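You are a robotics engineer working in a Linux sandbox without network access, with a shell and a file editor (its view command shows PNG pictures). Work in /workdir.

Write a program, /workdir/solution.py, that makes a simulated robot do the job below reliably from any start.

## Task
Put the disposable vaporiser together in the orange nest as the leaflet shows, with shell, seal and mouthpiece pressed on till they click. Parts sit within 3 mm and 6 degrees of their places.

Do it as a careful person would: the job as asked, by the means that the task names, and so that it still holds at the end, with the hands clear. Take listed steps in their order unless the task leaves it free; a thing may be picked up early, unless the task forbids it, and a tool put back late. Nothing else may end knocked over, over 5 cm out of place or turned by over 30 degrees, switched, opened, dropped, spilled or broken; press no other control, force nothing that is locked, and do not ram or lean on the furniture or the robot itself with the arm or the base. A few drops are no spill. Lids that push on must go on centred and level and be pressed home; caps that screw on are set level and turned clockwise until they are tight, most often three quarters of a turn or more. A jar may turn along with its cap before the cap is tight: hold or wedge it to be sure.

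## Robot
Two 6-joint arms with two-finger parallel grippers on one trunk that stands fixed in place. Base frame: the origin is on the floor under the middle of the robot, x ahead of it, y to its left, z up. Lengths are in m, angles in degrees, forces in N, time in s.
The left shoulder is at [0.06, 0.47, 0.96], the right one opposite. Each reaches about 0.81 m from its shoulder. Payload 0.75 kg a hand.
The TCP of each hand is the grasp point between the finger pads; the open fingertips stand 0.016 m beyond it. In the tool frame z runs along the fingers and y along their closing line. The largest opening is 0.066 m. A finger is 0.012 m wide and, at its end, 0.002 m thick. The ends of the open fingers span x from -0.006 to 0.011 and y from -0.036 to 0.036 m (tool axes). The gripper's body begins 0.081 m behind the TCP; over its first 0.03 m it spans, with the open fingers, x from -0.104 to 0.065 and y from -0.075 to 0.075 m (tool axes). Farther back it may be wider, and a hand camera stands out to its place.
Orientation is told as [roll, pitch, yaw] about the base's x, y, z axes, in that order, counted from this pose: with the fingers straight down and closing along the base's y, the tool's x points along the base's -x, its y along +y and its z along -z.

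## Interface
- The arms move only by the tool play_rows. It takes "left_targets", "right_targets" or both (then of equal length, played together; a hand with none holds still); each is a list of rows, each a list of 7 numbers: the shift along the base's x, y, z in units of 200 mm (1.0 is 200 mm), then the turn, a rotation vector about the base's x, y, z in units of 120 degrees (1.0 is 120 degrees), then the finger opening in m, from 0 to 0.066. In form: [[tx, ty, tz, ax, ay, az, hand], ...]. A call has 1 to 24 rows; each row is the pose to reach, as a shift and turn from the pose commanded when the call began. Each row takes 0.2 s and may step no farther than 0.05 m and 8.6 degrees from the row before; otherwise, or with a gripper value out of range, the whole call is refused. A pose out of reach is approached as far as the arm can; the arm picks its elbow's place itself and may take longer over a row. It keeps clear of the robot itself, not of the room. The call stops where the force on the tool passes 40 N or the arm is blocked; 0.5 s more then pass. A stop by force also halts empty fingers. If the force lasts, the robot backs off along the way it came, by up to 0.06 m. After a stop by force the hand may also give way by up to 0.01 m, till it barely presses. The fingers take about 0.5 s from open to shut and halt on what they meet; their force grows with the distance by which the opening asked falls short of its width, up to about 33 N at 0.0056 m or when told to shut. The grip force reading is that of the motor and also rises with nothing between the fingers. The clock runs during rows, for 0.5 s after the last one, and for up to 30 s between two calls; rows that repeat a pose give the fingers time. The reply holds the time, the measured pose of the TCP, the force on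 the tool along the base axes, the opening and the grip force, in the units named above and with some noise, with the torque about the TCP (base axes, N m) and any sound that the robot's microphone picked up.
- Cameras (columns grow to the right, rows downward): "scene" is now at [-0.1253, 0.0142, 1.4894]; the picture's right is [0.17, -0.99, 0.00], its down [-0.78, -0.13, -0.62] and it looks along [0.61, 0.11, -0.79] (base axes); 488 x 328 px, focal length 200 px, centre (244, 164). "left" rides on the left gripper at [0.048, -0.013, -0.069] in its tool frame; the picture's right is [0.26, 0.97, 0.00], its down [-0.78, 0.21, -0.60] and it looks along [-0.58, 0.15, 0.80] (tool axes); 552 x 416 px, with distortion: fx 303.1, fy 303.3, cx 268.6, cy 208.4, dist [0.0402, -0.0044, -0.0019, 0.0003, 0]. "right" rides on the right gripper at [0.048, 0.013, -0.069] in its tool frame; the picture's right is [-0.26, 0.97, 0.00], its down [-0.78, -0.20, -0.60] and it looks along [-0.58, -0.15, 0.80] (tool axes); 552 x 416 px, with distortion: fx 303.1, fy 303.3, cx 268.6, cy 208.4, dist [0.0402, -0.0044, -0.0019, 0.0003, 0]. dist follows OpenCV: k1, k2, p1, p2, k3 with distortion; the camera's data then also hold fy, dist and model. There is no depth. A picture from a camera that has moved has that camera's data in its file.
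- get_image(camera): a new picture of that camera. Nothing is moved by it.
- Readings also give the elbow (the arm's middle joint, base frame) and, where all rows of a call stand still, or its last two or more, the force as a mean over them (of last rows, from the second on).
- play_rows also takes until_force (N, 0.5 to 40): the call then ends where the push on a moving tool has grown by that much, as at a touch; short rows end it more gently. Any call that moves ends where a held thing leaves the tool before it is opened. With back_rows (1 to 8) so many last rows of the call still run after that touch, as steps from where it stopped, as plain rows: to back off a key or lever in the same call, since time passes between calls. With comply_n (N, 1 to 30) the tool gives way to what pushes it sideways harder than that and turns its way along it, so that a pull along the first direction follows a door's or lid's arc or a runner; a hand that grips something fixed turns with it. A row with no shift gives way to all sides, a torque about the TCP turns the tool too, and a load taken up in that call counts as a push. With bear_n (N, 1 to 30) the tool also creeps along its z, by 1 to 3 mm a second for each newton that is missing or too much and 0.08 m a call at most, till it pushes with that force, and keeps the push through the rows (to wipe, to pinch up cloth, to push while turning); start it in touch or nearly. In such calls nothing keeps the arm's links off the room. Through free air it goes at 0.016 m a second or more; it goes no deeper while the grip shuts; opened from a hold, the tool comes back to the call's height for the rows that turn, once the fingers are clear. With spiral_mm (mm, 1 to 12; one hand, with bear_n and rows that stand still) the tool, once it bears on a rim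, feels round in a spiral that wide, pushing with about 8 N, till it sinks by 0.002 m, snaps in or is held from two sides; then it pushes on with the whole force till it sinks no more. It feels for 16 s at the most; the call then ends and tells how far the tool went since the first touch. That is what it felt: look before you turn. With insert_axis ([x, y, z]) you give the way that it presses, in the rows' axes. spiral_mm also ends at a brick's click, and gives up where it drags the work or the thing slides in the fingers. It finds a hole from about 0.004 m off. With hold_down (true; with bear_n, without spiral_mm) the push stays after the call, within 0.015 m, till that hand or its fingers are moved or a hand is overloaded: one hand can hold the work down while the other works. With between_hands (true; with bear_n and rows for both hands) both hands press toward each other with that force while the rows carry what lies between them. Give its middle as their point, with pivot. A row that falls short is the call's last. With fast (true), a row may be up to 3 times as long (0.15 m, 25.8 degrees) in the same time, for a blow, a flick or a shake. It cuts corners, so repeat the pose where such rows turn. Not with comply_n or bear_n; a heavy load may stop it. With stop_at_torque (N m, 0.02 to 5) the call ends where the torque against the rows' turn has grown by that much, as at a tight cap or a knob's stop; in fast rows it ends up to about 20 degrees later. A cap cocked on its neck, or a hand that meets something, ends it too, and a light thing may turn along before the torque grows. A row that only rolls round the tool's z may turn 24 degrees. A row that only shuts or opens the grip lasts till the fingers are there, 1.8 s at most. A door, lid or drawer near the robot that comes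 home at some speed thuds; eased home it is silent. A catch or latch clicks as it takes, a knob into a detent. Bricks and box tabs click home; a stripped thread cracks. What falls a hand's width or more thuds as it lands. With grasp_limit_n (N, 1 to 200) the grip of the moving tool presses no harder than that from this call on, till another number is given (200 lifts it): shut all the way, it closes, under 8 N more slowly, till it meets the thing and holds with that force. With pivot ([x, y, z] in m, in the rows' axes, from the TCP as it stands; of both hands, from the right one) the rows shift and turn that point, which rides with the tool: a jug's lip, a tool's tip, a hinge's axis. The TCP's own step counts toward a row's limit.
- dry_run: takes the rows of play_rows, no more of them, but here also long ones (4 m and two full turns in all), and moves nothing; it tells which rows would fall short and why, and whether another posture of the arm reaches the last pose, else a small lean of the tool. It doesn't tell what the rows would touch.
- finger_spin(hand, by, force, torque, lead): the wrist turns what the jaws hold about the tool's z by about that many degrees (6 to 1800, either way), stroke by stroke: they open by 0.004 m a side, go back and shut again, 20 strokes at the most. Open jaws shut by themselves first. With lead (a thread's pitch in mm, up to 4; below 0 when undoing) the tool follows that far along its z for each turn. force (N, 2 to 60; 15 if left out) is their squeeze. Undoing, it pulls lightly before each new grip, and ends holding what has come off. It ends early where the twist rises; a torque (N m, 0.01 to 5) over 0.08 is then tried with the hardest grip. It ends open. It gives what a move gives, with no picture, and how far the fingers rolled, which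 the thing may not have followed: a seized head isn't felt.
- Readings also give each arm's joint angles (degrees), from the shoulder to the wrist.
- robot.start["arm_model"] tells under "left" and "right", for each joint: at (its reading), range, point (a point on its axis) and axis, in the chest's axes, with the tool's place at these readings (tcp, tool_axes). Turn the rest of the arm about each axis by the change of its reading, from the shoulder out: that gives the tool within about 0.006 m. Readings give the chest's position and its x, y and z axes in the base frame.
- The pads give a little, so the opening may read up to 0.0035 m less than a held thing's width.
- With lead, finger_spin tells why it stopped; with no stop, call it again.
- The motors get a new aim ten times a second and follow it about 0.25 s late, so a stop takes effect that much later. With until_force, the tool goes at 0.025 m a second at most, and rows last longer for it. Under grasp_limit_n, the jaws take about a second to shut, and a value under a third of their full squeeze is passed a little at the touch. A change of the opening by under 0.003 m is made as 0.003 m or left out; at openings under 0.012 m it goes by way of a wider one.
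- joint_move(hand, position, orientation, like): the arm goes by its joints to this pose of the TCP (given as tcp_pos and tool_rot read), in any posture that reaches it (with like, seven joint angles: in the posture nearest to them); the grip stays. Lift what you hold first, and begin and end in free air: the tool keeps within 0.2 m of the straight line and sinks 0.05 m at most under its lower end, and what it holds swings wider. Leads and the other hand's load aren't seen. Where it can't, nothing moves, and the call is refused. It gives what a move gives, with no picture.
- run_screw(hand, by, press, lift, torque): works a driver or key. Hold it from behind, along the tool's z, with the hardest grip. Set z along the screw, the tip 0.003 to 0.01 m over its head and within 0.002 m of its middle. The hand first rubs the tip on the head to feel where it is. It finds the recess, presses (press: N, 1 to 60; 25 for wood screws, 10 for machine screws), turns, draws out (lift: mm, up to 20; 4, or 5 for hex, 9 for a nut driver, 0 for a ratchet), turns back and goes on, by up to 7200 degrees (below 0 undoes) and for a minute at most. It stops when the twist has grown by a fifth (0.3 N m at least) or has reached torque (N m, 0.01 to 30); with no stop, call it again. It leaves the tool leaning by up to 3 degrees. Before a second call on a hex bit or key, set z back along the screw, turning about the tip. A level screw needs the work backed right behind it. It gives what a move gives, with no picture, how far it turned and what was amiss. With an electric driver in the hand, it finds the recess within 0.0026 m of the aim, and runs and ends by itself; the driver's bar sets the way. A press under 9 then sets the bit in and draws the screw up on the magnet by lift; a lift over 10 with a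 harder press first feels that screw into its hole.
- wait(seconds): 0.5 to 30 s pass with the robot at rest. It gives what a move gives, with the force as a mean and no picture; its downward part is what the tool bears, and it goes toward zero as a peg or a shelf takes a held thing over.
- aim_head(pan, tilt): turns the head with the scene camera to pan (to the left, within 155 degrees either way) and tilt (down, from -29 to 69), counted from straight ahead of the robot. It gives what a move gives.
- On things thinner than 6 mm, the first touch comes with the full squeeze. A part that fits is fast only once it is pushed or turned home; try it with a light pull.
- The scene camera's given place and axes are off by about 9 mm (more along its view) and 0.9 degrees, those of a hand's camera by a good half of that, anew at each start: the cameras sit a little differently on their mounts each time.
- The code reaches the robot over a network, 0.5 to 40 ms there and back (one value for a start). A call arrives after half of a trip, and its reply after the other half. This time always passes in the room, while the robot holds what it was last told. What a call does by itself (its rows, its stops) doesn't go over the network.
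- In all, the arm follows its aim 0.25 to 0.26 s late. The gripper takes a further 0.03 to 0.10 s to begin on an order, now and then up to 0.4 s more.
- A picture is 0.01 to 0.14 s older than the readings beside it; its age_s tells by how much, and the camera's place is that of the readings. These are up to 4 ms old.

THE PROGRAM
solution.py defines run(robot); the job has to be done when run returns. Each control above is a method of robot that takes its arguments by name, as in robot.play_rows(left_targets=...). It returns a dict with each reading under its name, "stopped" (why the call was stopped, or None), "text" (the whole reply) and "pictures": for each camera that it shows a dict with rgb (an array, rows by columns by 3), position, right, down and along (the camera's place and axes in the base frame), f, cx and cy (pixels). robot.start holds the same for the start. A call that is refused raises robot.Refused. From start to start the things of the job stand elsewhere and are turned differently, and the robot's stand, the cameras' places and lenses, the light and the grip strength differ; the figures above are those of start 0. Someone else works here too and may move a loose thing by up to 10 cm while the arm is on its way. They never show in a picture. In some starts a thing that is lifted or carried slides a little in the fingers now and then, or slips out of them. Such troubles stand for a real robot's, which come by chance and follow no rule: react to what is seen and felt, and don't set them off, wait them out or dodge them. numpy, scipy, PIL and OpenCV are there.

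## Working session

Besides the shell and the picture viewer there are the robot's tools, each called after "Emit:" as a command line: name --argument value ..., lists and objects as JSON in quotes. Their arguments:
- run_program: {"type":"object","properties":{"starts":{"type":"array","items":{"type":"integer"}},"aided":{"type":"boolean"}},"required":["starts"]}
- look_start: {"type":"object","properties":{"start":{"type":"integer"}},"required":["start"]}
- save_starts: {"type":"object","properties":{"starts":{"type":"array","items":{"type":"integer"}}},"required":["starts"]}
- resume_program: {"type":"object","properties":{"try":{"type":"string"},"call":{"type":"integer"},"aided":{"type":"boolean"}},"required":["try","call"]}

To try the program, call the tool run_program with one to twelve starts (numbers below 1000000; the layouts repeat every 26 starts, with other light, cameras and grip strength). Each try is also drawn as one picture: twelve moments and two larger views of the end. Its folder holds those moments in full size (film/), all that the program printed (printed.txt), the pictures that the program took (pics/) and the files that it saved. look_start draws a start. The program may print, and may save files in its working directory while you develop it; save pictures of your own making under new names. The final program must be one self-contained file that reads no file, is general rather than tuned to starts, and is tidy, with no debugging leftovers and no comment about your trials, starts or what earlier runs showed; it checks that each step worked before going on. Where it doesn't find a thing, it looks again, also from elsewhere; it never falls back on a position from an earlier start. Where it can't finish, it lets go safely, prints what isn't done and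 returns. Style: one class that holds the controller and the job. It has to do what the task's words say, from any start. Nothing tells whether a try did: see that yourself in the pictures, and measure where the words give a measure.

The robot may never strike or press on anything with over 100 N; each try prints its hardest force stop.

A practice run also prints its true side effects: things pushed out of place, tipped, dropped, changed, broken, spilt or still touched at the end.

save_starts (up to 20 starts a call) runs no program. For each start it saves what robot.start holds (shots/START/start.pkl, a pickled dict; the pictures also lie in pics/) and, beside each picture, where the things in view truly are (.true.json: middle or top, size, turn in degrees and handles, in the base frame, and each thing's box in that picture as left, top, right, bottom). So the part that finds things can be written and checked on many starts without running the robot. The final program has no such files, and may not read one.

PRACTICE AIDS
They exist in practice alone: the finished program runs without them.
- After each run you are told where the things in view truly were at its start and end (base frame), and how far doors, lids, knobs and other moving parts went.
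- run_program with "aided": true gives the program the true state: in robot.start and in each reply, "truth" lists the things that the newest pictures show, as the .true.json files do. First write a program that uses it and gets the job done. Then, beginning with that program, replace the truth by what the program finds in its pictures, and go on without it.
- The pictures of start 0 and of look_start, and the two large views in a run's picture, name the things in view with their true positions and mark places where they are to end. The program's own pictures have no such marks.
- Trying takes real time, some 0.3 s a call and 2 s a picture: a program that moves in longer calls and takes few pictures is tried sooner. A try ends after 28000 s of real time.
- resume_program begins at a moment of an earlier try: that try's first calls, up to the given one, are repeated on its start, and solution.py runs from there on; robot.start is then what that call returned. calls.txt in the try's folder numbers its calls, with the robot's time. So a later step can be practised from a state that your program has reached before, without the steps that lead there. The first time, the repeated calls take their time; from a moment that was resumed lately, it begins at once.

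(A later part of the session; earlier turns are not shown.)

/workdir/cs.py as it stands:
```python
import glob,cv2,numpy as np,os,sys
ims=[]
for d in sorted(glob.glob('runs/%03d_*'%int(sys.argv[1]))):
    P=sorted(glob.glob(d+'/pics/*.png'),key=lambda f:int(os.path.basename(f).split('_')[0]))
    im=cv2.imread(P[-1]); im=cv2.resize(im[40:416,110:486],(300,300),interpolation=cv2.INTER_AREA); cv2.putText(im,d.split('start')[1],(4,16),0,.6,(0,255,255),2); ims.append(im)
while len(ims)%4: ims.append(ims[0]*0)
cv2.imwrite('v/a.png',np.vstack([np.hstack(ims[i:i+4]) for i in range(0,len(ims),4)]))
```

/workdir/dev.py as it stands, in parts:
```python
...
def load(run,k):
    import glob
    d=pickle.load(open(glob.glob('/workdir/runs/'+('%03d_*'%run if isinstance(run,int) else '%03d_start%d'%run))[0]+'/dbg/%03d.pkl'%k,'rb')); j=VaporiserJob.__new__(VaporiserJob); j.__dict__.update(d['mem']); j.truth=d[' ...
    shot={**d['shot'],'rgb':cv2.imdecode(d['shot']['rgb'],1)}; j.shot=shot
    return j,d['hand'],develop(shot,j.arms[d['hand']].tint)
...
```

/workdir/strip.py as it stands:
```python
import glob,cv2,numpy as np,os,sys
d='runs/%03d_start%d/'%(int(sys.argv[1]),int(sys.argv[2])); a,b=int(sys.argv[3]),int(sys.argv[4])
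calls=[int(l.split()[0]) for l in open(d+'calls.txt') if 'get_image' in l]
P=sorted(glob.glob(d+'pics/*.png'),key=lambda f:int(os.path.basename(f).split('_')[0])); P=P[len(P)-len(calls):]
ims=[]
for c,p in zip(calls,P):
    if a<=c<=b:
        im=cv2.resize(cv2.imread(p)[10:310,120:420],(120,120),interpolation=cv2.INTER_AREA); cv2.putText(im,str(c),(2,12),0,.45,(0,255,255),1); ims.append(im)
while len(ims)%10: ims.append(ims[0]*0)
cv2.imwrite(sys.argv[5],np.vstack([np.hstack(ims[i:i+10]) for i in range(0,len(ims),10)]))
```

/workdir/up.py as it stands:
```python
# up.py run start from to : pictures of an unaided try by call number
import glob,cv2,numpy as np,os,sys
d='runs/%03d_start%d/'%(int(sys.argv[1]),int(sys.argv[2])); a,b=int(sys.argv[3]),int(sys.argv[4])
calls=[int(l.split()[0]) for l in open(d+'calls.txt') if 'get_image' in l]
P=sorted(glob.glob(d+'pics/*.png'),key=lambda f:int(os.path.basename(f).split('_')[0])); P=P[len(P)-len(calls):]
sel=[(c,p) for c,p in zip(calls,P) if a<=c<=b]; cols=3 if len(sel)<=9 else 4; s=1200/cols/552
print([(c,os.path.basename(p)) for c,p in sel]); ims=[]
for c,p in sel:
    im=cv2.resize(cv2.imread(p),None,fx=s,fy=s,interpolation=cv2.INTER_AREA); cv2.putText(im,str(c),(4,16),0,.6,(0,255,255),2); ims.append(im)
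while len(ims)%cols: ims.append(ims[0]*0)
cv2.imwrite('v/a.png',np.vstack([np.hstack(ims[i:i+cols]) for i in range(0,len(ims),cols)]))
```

View /workdir/v/a.png

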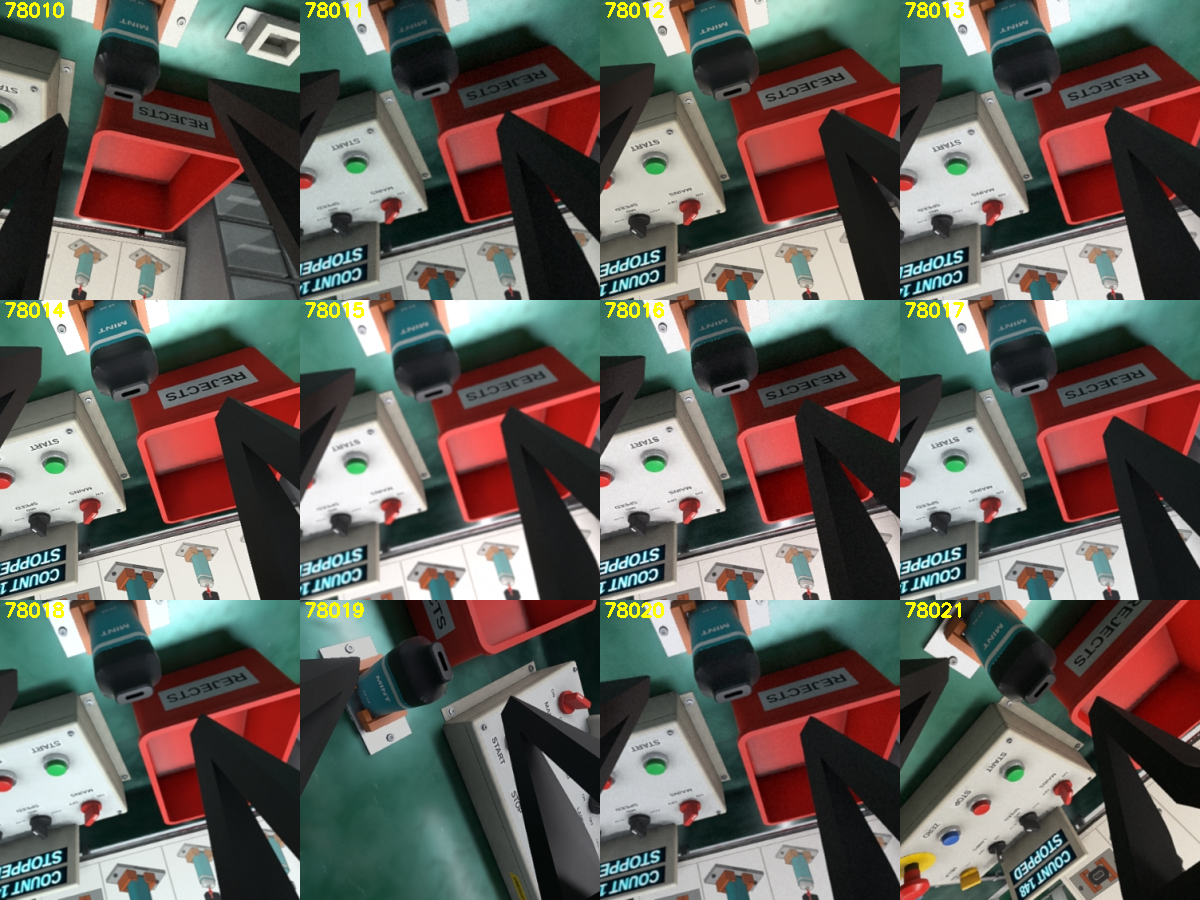

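View /workdir/v/b.png

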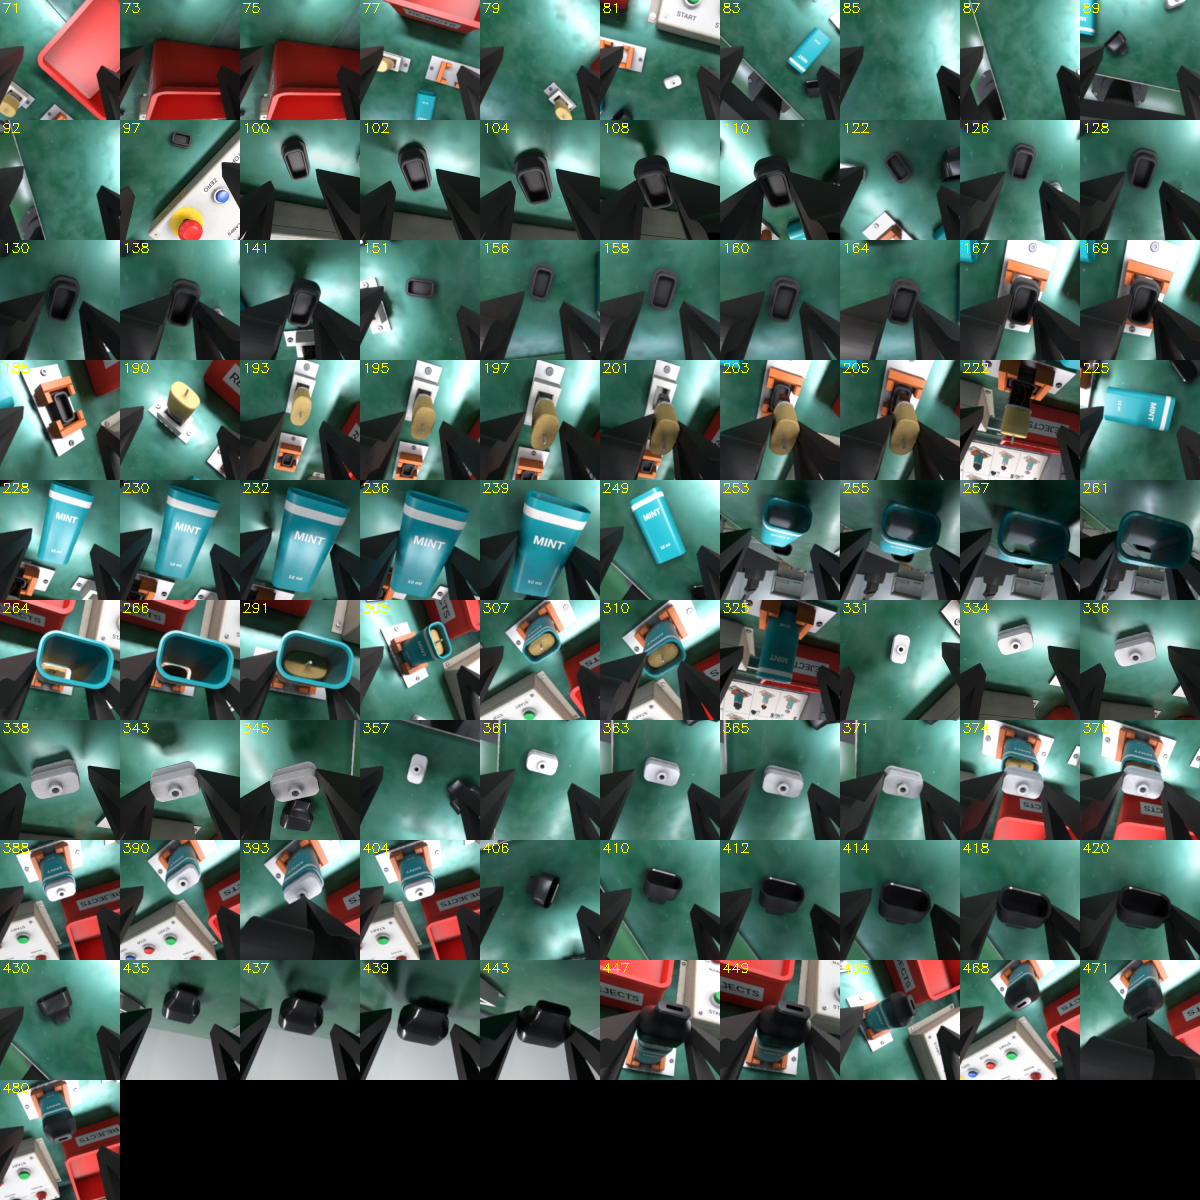

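View /workdir/v/c.png

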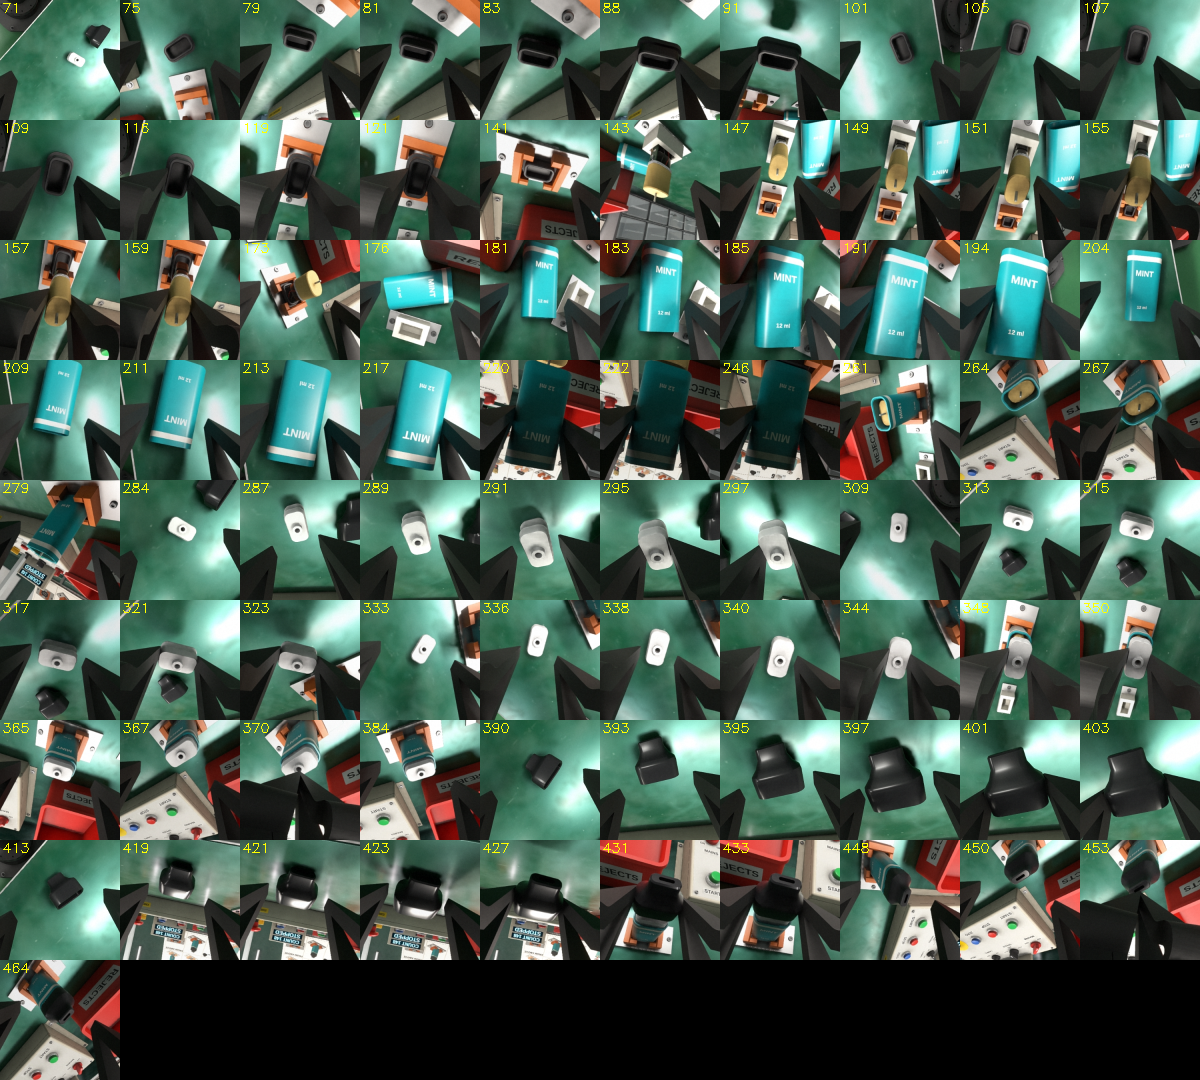

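```bash
cd /workdir; python up.py 43 78015 40 79; python - <<'E'
import glob,json,os,numpy as np
d='runs/043_start78015/'
calls=[int(l.split()[0]) for l in open(d+'calls.txt') if 'get_image' in l]
P=sorted(glob.glob(d+'pics/*.json'),key=lambda f:int(os.path.basename(f).split('_')[0])); P=P[len(P)-len(calls):]
for c,p in zip(calls,P):
    if c<=83: j=json.load(open(p)); print(c,os.path.basename(p),np.round((np.array(j['position'])-[.43,.08,.76])*1e3),np.round(j['along'],2))
E
```

```text
[(41, '056_left.png'), (44, '060_left.png'), (47, '064_left.png'), (50, '068_left.png'), (52, '070_left.png'), (55, '074_left.png'), (58, '078_left.png'), (60, '080_left.png'), (62, '083_left.png'), (64, '086_left.png'), (66, '088_left.png'), (69, '092_left.png'), (71, '095_left.png'), (73, '097_left.png'), (75, '100_left.png'), (77, '102_left.png'), (79, '105_left.png')]
6 008_left.json [-182.  327.  339.] [ 0.58  0.15 -0.8 ]
7 009_right.json [-180. -487.  340.] [ 0.58 -0.15 -0.8 ]
10 013_left.json [  8. -39. 310.] [ 0.16  0.21 -0.97]
15 020_right.json [   1. -123.  229.] [ 0.2   0.49 -0.85]
17 023_right.json [-74. -66. 183.] [ 0.48  0.58 -0.66]
19 025_right.json [-116.  -20.  181.] [ 0.71  0.13 -0.69]
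21 028_right.json [-17. -22. 209.] [ 0.13  0.04 -0.99]
23 031_right.json [-64. -60. 157.] [ 0.56  0.48 -0.67]
26 035_right.json [ -5. -57. 168.] [-0.15  0.62 -0.77]
28 038_right.json [ -15. -124.  156.] [ 0.16  0.87 -0.47]
31 042_right.json [-166.   28.  169.] [ 0.77 -0.2  -0.6 ]
35 048_left.json [-25. 136. 236.] [ 0.34 -0.32 -0.88]
38 052_left.json [-23.  21. 201.] [ 0.16 -0.24 -0.96]
41 056_left.json [-92.  41. 180.] [ 0.67  0.   -0.74]
44 060_left.json [-92.  91. 154.] [ 0.52 -0.03 -0.86]
47 064_left.json [-62.  98. 143.] [ 0.52 -0.56 -0.64]
50 068_left.json [ 12.  56. 167.] [-0.25 -0.37 -0.9 ]
52 070_left.json [-21. 137. 169.] [ 0.19 -0.74 -0.64]
55 074_left.json [-161.   26.  155.] [ 0.8   0.19 -0.58]
58 078_left.json [-157.  236.  254.] [ 0.05  0.23 -0.97]
60 080_left.json [  2. 238. 250.] [ 0.05  0.24 -0.97]
62 083_left.json [-155.   89.  254.] [ 0.16  0.18 -0.97]
64 086_left.json [  2.  77. 253.] [ 0.04  0.23 -0.97]
66 088_left.json [-157.  -71.  251.] [ 0.15  0.17 -0.97]
69 092_left.json [ 66. 261. 135.] [ 0.33 -0.82 -0.48]
71 095_left.json [ 96. 143. 249.] [-0.08 -0.27 -0.96]
73 097_left.json [ 66. 261. 135.] [ 0.33 -0.81 -0.48]
75 100_left.json [ 66. 261. 134.] [ 0.33 -0.81 -0.48]
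77 102_left.json [ 31.  54. 249.] [-0.25 -0.   -0.97]
79 105_left.json [ 43. 219. 251.] [-0.21 -0.13 -0.97]
81 107_left.json [ 16. -55. 249.] [-0.19 -0.19 -0.96]
83 110_left.json [-118.   58.  250.] [-0.23 -0.14 -0.96]
```

View /workdir/v/a.png

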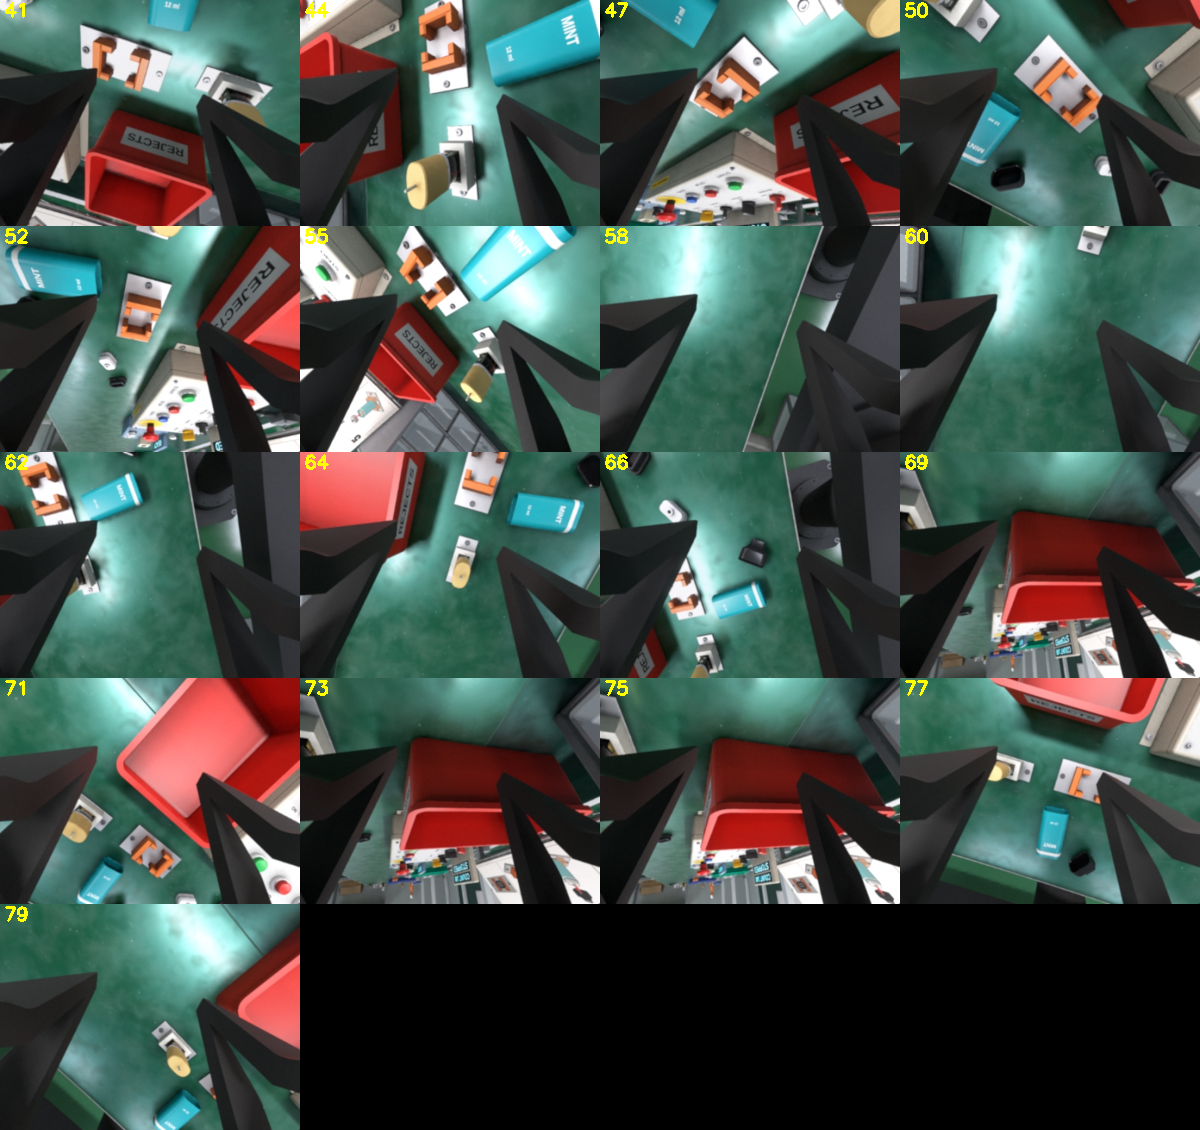

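```bash
cd /workdir; python strip.py 43 78010 70 260 v/b.png; md5sum solution.py; grep -nE "open\(|pickle|import |truth|print\(" solution.py; grep -ciE "start [0-9]|trial|debug|todo" solution.py; grep -c "^class " solution.py; wc -l solution.py
```

```text
dffa691345ed3e41e23b377b6192c793  solution.py
12:import re
13:from contextlib import suppress
14:from itertools import accumulate, product
15:from types import SimpleNamespace as Record
17:import cv2
18:import numpy as np
19:from numpy.linalg import inv, norm
20:from scipy.spatial.transform import Rotation
1492:            print(f'Stopped, as {trouble}.')
1494:        print(f'Not fitted: {", ".join(self.loose())}.' if self.loose() else 'The vaporiser is put together.')
0
1
1498 solution.py
```

View /workdir/v/b.png

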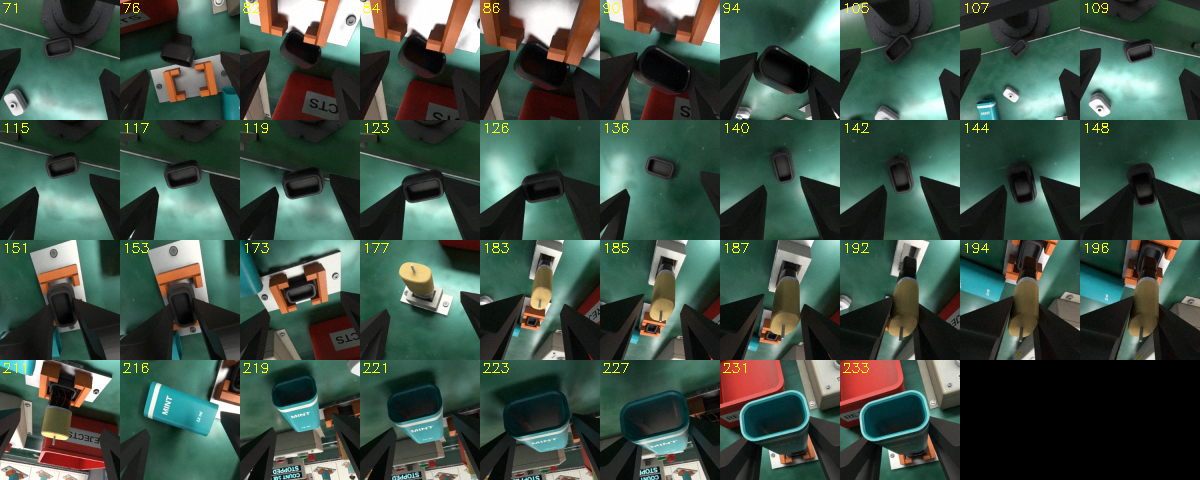

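Emit:
run_program --starts '[78022,78023]'

```text
start 78022: the program ran to its end; ended at 813 s after 385 calls; force stops 0; side effects: none; picture: runs/044_start78022/film.png
truly, at the start (base frame, m): end cap middle [0.483, -0.134, 0.768], turned -119.0 degrees; filled core middle [0.47, 0.16, 0.806], turned -90.0 degrees; teal shell middle [0.376, -0.084, 0.772], turned 95.0 degrees; top seal middle [0.385, 0.005, 0.771], turned -97.0 degrees; mouthpiece middle [0.475, -0.063, 0.771], turned -83.0 degrees; belt start key middle [0.59, -0.072, 0.825], slid to -0.0 (shut 0.0, open 0.005); belt stop key middle [0.59, -0.135, 0.825], slid to -0.0 (shut 0.0, open 0.005); counter zero key middle [0.59, -0.198, 0.825], slid to -0.0 (shut 0.0, open 0.005); emergency stop middle [0.583, -0.275, 0.843], slid to -0.0 (shut 0.0, open 0.009)
truly, at the end (base frame, m): end cap middle [0.48, 0.03, 0.774], turned -90.0 degrees; teal shell middle [0.48, 0.03, 0.811], turned 90.0 degrees; mouthpiece middle [0.48, 0.03, 0.868], turned 91.0 degrees; test key middle [0.569, -0.447, 0.81], slid to -0.0 (shut 0.0, open 0.005); emergency stop middle [0.583, -0.275, 0.843], slid to -0.0 (shut 0.0, open 0.009); tester power switch middle [0.623, -0.447, 0.81], turned to 90.0 degrees (shut 0.0, open 90.0)
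truly, parts that move: belt start key slides from 0 (shut) to 5 (open) mm: -0 at the start, -0 to -0 on the way, -0 at the end; belt stop key slides from 0 (shut) to 5 (open) mm: -0 at the start, -0 to -0 on the way, -0 at the end; counter zero key slides from 0 (shut) to 5 (open) mm: -0 at the start, -0 to -0 on the way, -0 at the end; emergency stop slides from 0 (shut) to 9 (open) mm: -0 at the start, -0 to -0 on the way, -0 at the end; tester power switch turns from 0 (shut) to 90 (open) degrees: 90 at the start, 90 to 90 on the way, 90 at the end; test key slides from 0 (shut) to 5 (open) mm: -0 at the start, -0 to -0 on the way, -0 at the end; top right parts cabinet drawer slides from 0 (shut) to 125 (open) mm: 0 at the start, 0 to 0 on the way, 0 at the end; middle right parts cabinet drawer slides from 0 (shut) to 125 (open) mm: 0 at the start, 0 to 0 on the way, 0 at the end
The vaporiser is put together.

start 78023: the program ran to its end; ended at 797 s after 399 calls; force stops 0; side effects: none; picture: runs/044_start78023/film.png
truly, at the start (base frame, m): end cap middle [0.363, 0.03, 0.768], turned 167.0 degrees; filled core middle [0.42, 0.21, 0.806], turned -90.0 degrees; teal shell middle [0.33, -0.145, 0.772], turned 101.0 degrees; top seal middle [0.351, 0.203, 0.771], turned 63.0 degrees; mouthpiece middle [0.297, -0.042, 0.771], turned -22.0 degrees; counter zero key middle [0.54, -0.148, 0.825], slid to -0.0 (shut 0.0, open 0.005); emergency stop middle [0.533, -0.225, 0.843], slid to -0.0 (shut 0.0, open 0.009); belt stop key middle [0.54, -0.085, 0.825], slid to -0.0 (shut 0.0, open 0.005); bench lamp switch middle [0.648, -0.174, 0.825], turned to 90.0 degrees (shut 0.0, open 90.0); belt speed dial middle [0.648, -0.098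, 0.825], turned to 70.0 degrees (shut 0.0, open 140.0); call lamp switch middle [0.648, -0.25, 0.825], turned to 0.0 degrees (shut 0.0, open 90.0); main switch of the belt middle [0.648, -0.022, 0.825], turned to 90.0 degrees (shut 0.0, open 90.0); tester power switch middle [0.573, -0.397, 0.81], turned to 90.0 degrees (shut 0.0, open 90.0); reject bin middle [0.61, 0.15, 0.802], turned -90.0 degrees
truly, at the end (base frame, m): end cap middle [0.43, 0.08, 0.774], turned 89.0 degrees; teal shell middle [0.43, 0.08, 0.811], turned 90.0 degrees; mouthpiece middle [0.43, 0.08, 0.868], turned 90.0 degrees; test key middle [0.519, -0.397, 0.81], slid to -0.0 (shut 0.0, open 0.005); tester power switch middle [0.573, -0.397, 0.81], turned to 90.0 degrees (shut 0.0, open 90.0); emergency stop middle [0.533, -0.225, 0.843], slid to -0.0 (shut 0.0, open 0.009); top third parts cabinet drawer middle [0.725, 0.421, 0.929], slid to 0.0 (shut 0.0, open 0.125); call lamp switch middle [0.648, -0.25, 0.825], turned to 0.0 degrees (shut 0.0, open 90.0)
truly, parts that move: counter zero key slides from 0 (shut) to 5 (open) mm: -0 at the start, -0 to -0 on the way, -0 at the end; emergency stop slides from 0 (shut) to 9 (open) mm: -0 at the start, -0 to -0 on the way, -0 at the end; belt stop key slides from 0 (shut) to 5 (open) mm: -0 at the start, -0 to -0 on the way, -0 at the end; bench lamp switch turns from 0 (shut) to 90 (open) degrees: 90 at the start, 90 to 90 on the way, 90 at the end; belt speed dial turns from 0 (shut) to 140 (open) degrees: 70 at the start, 70 to 70 on the way, 70 at the end; call lamp switch turns from 0 (shut) to 90 (open) degrees: 0 at the start, 0 to 0 on the way, 0 at the end; main switch of the belt turns from 0 (shut) to 90 (open) degrees: 90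 at the start, 90 to 90 on the way, 90 at the end; tester power switch turns from 0 (shut) to 90 (open) degrees: 90 at the start, 90 to 90 on the way, 90 at the end
The vaporiser is put together.
```

```bash
cd /workdir; md5sum solution.py runs/04[234]_*/solution.py | awk '{print $1}' | sort | uniq -c; for d in runs/044_*; do echo $d joint_moves: $(grep -n joint_move $d/calls.txt | cut -d: -f1); done; cat runs/04[234]_*/printed.txt | sort | uniq -c; python cs.py 44
```

```text
     27 dffa691345ed3e41e23b377b6192c793
runs/044_start78022 joint_moves: 1 2
runs/044_start78023 joint_moves: 1 2
     26 The vaporiser is put together.
```

View /workdir/v/a.png

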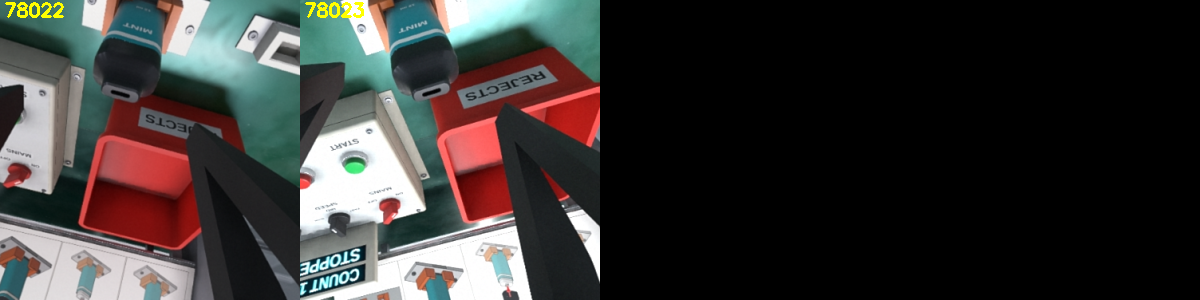

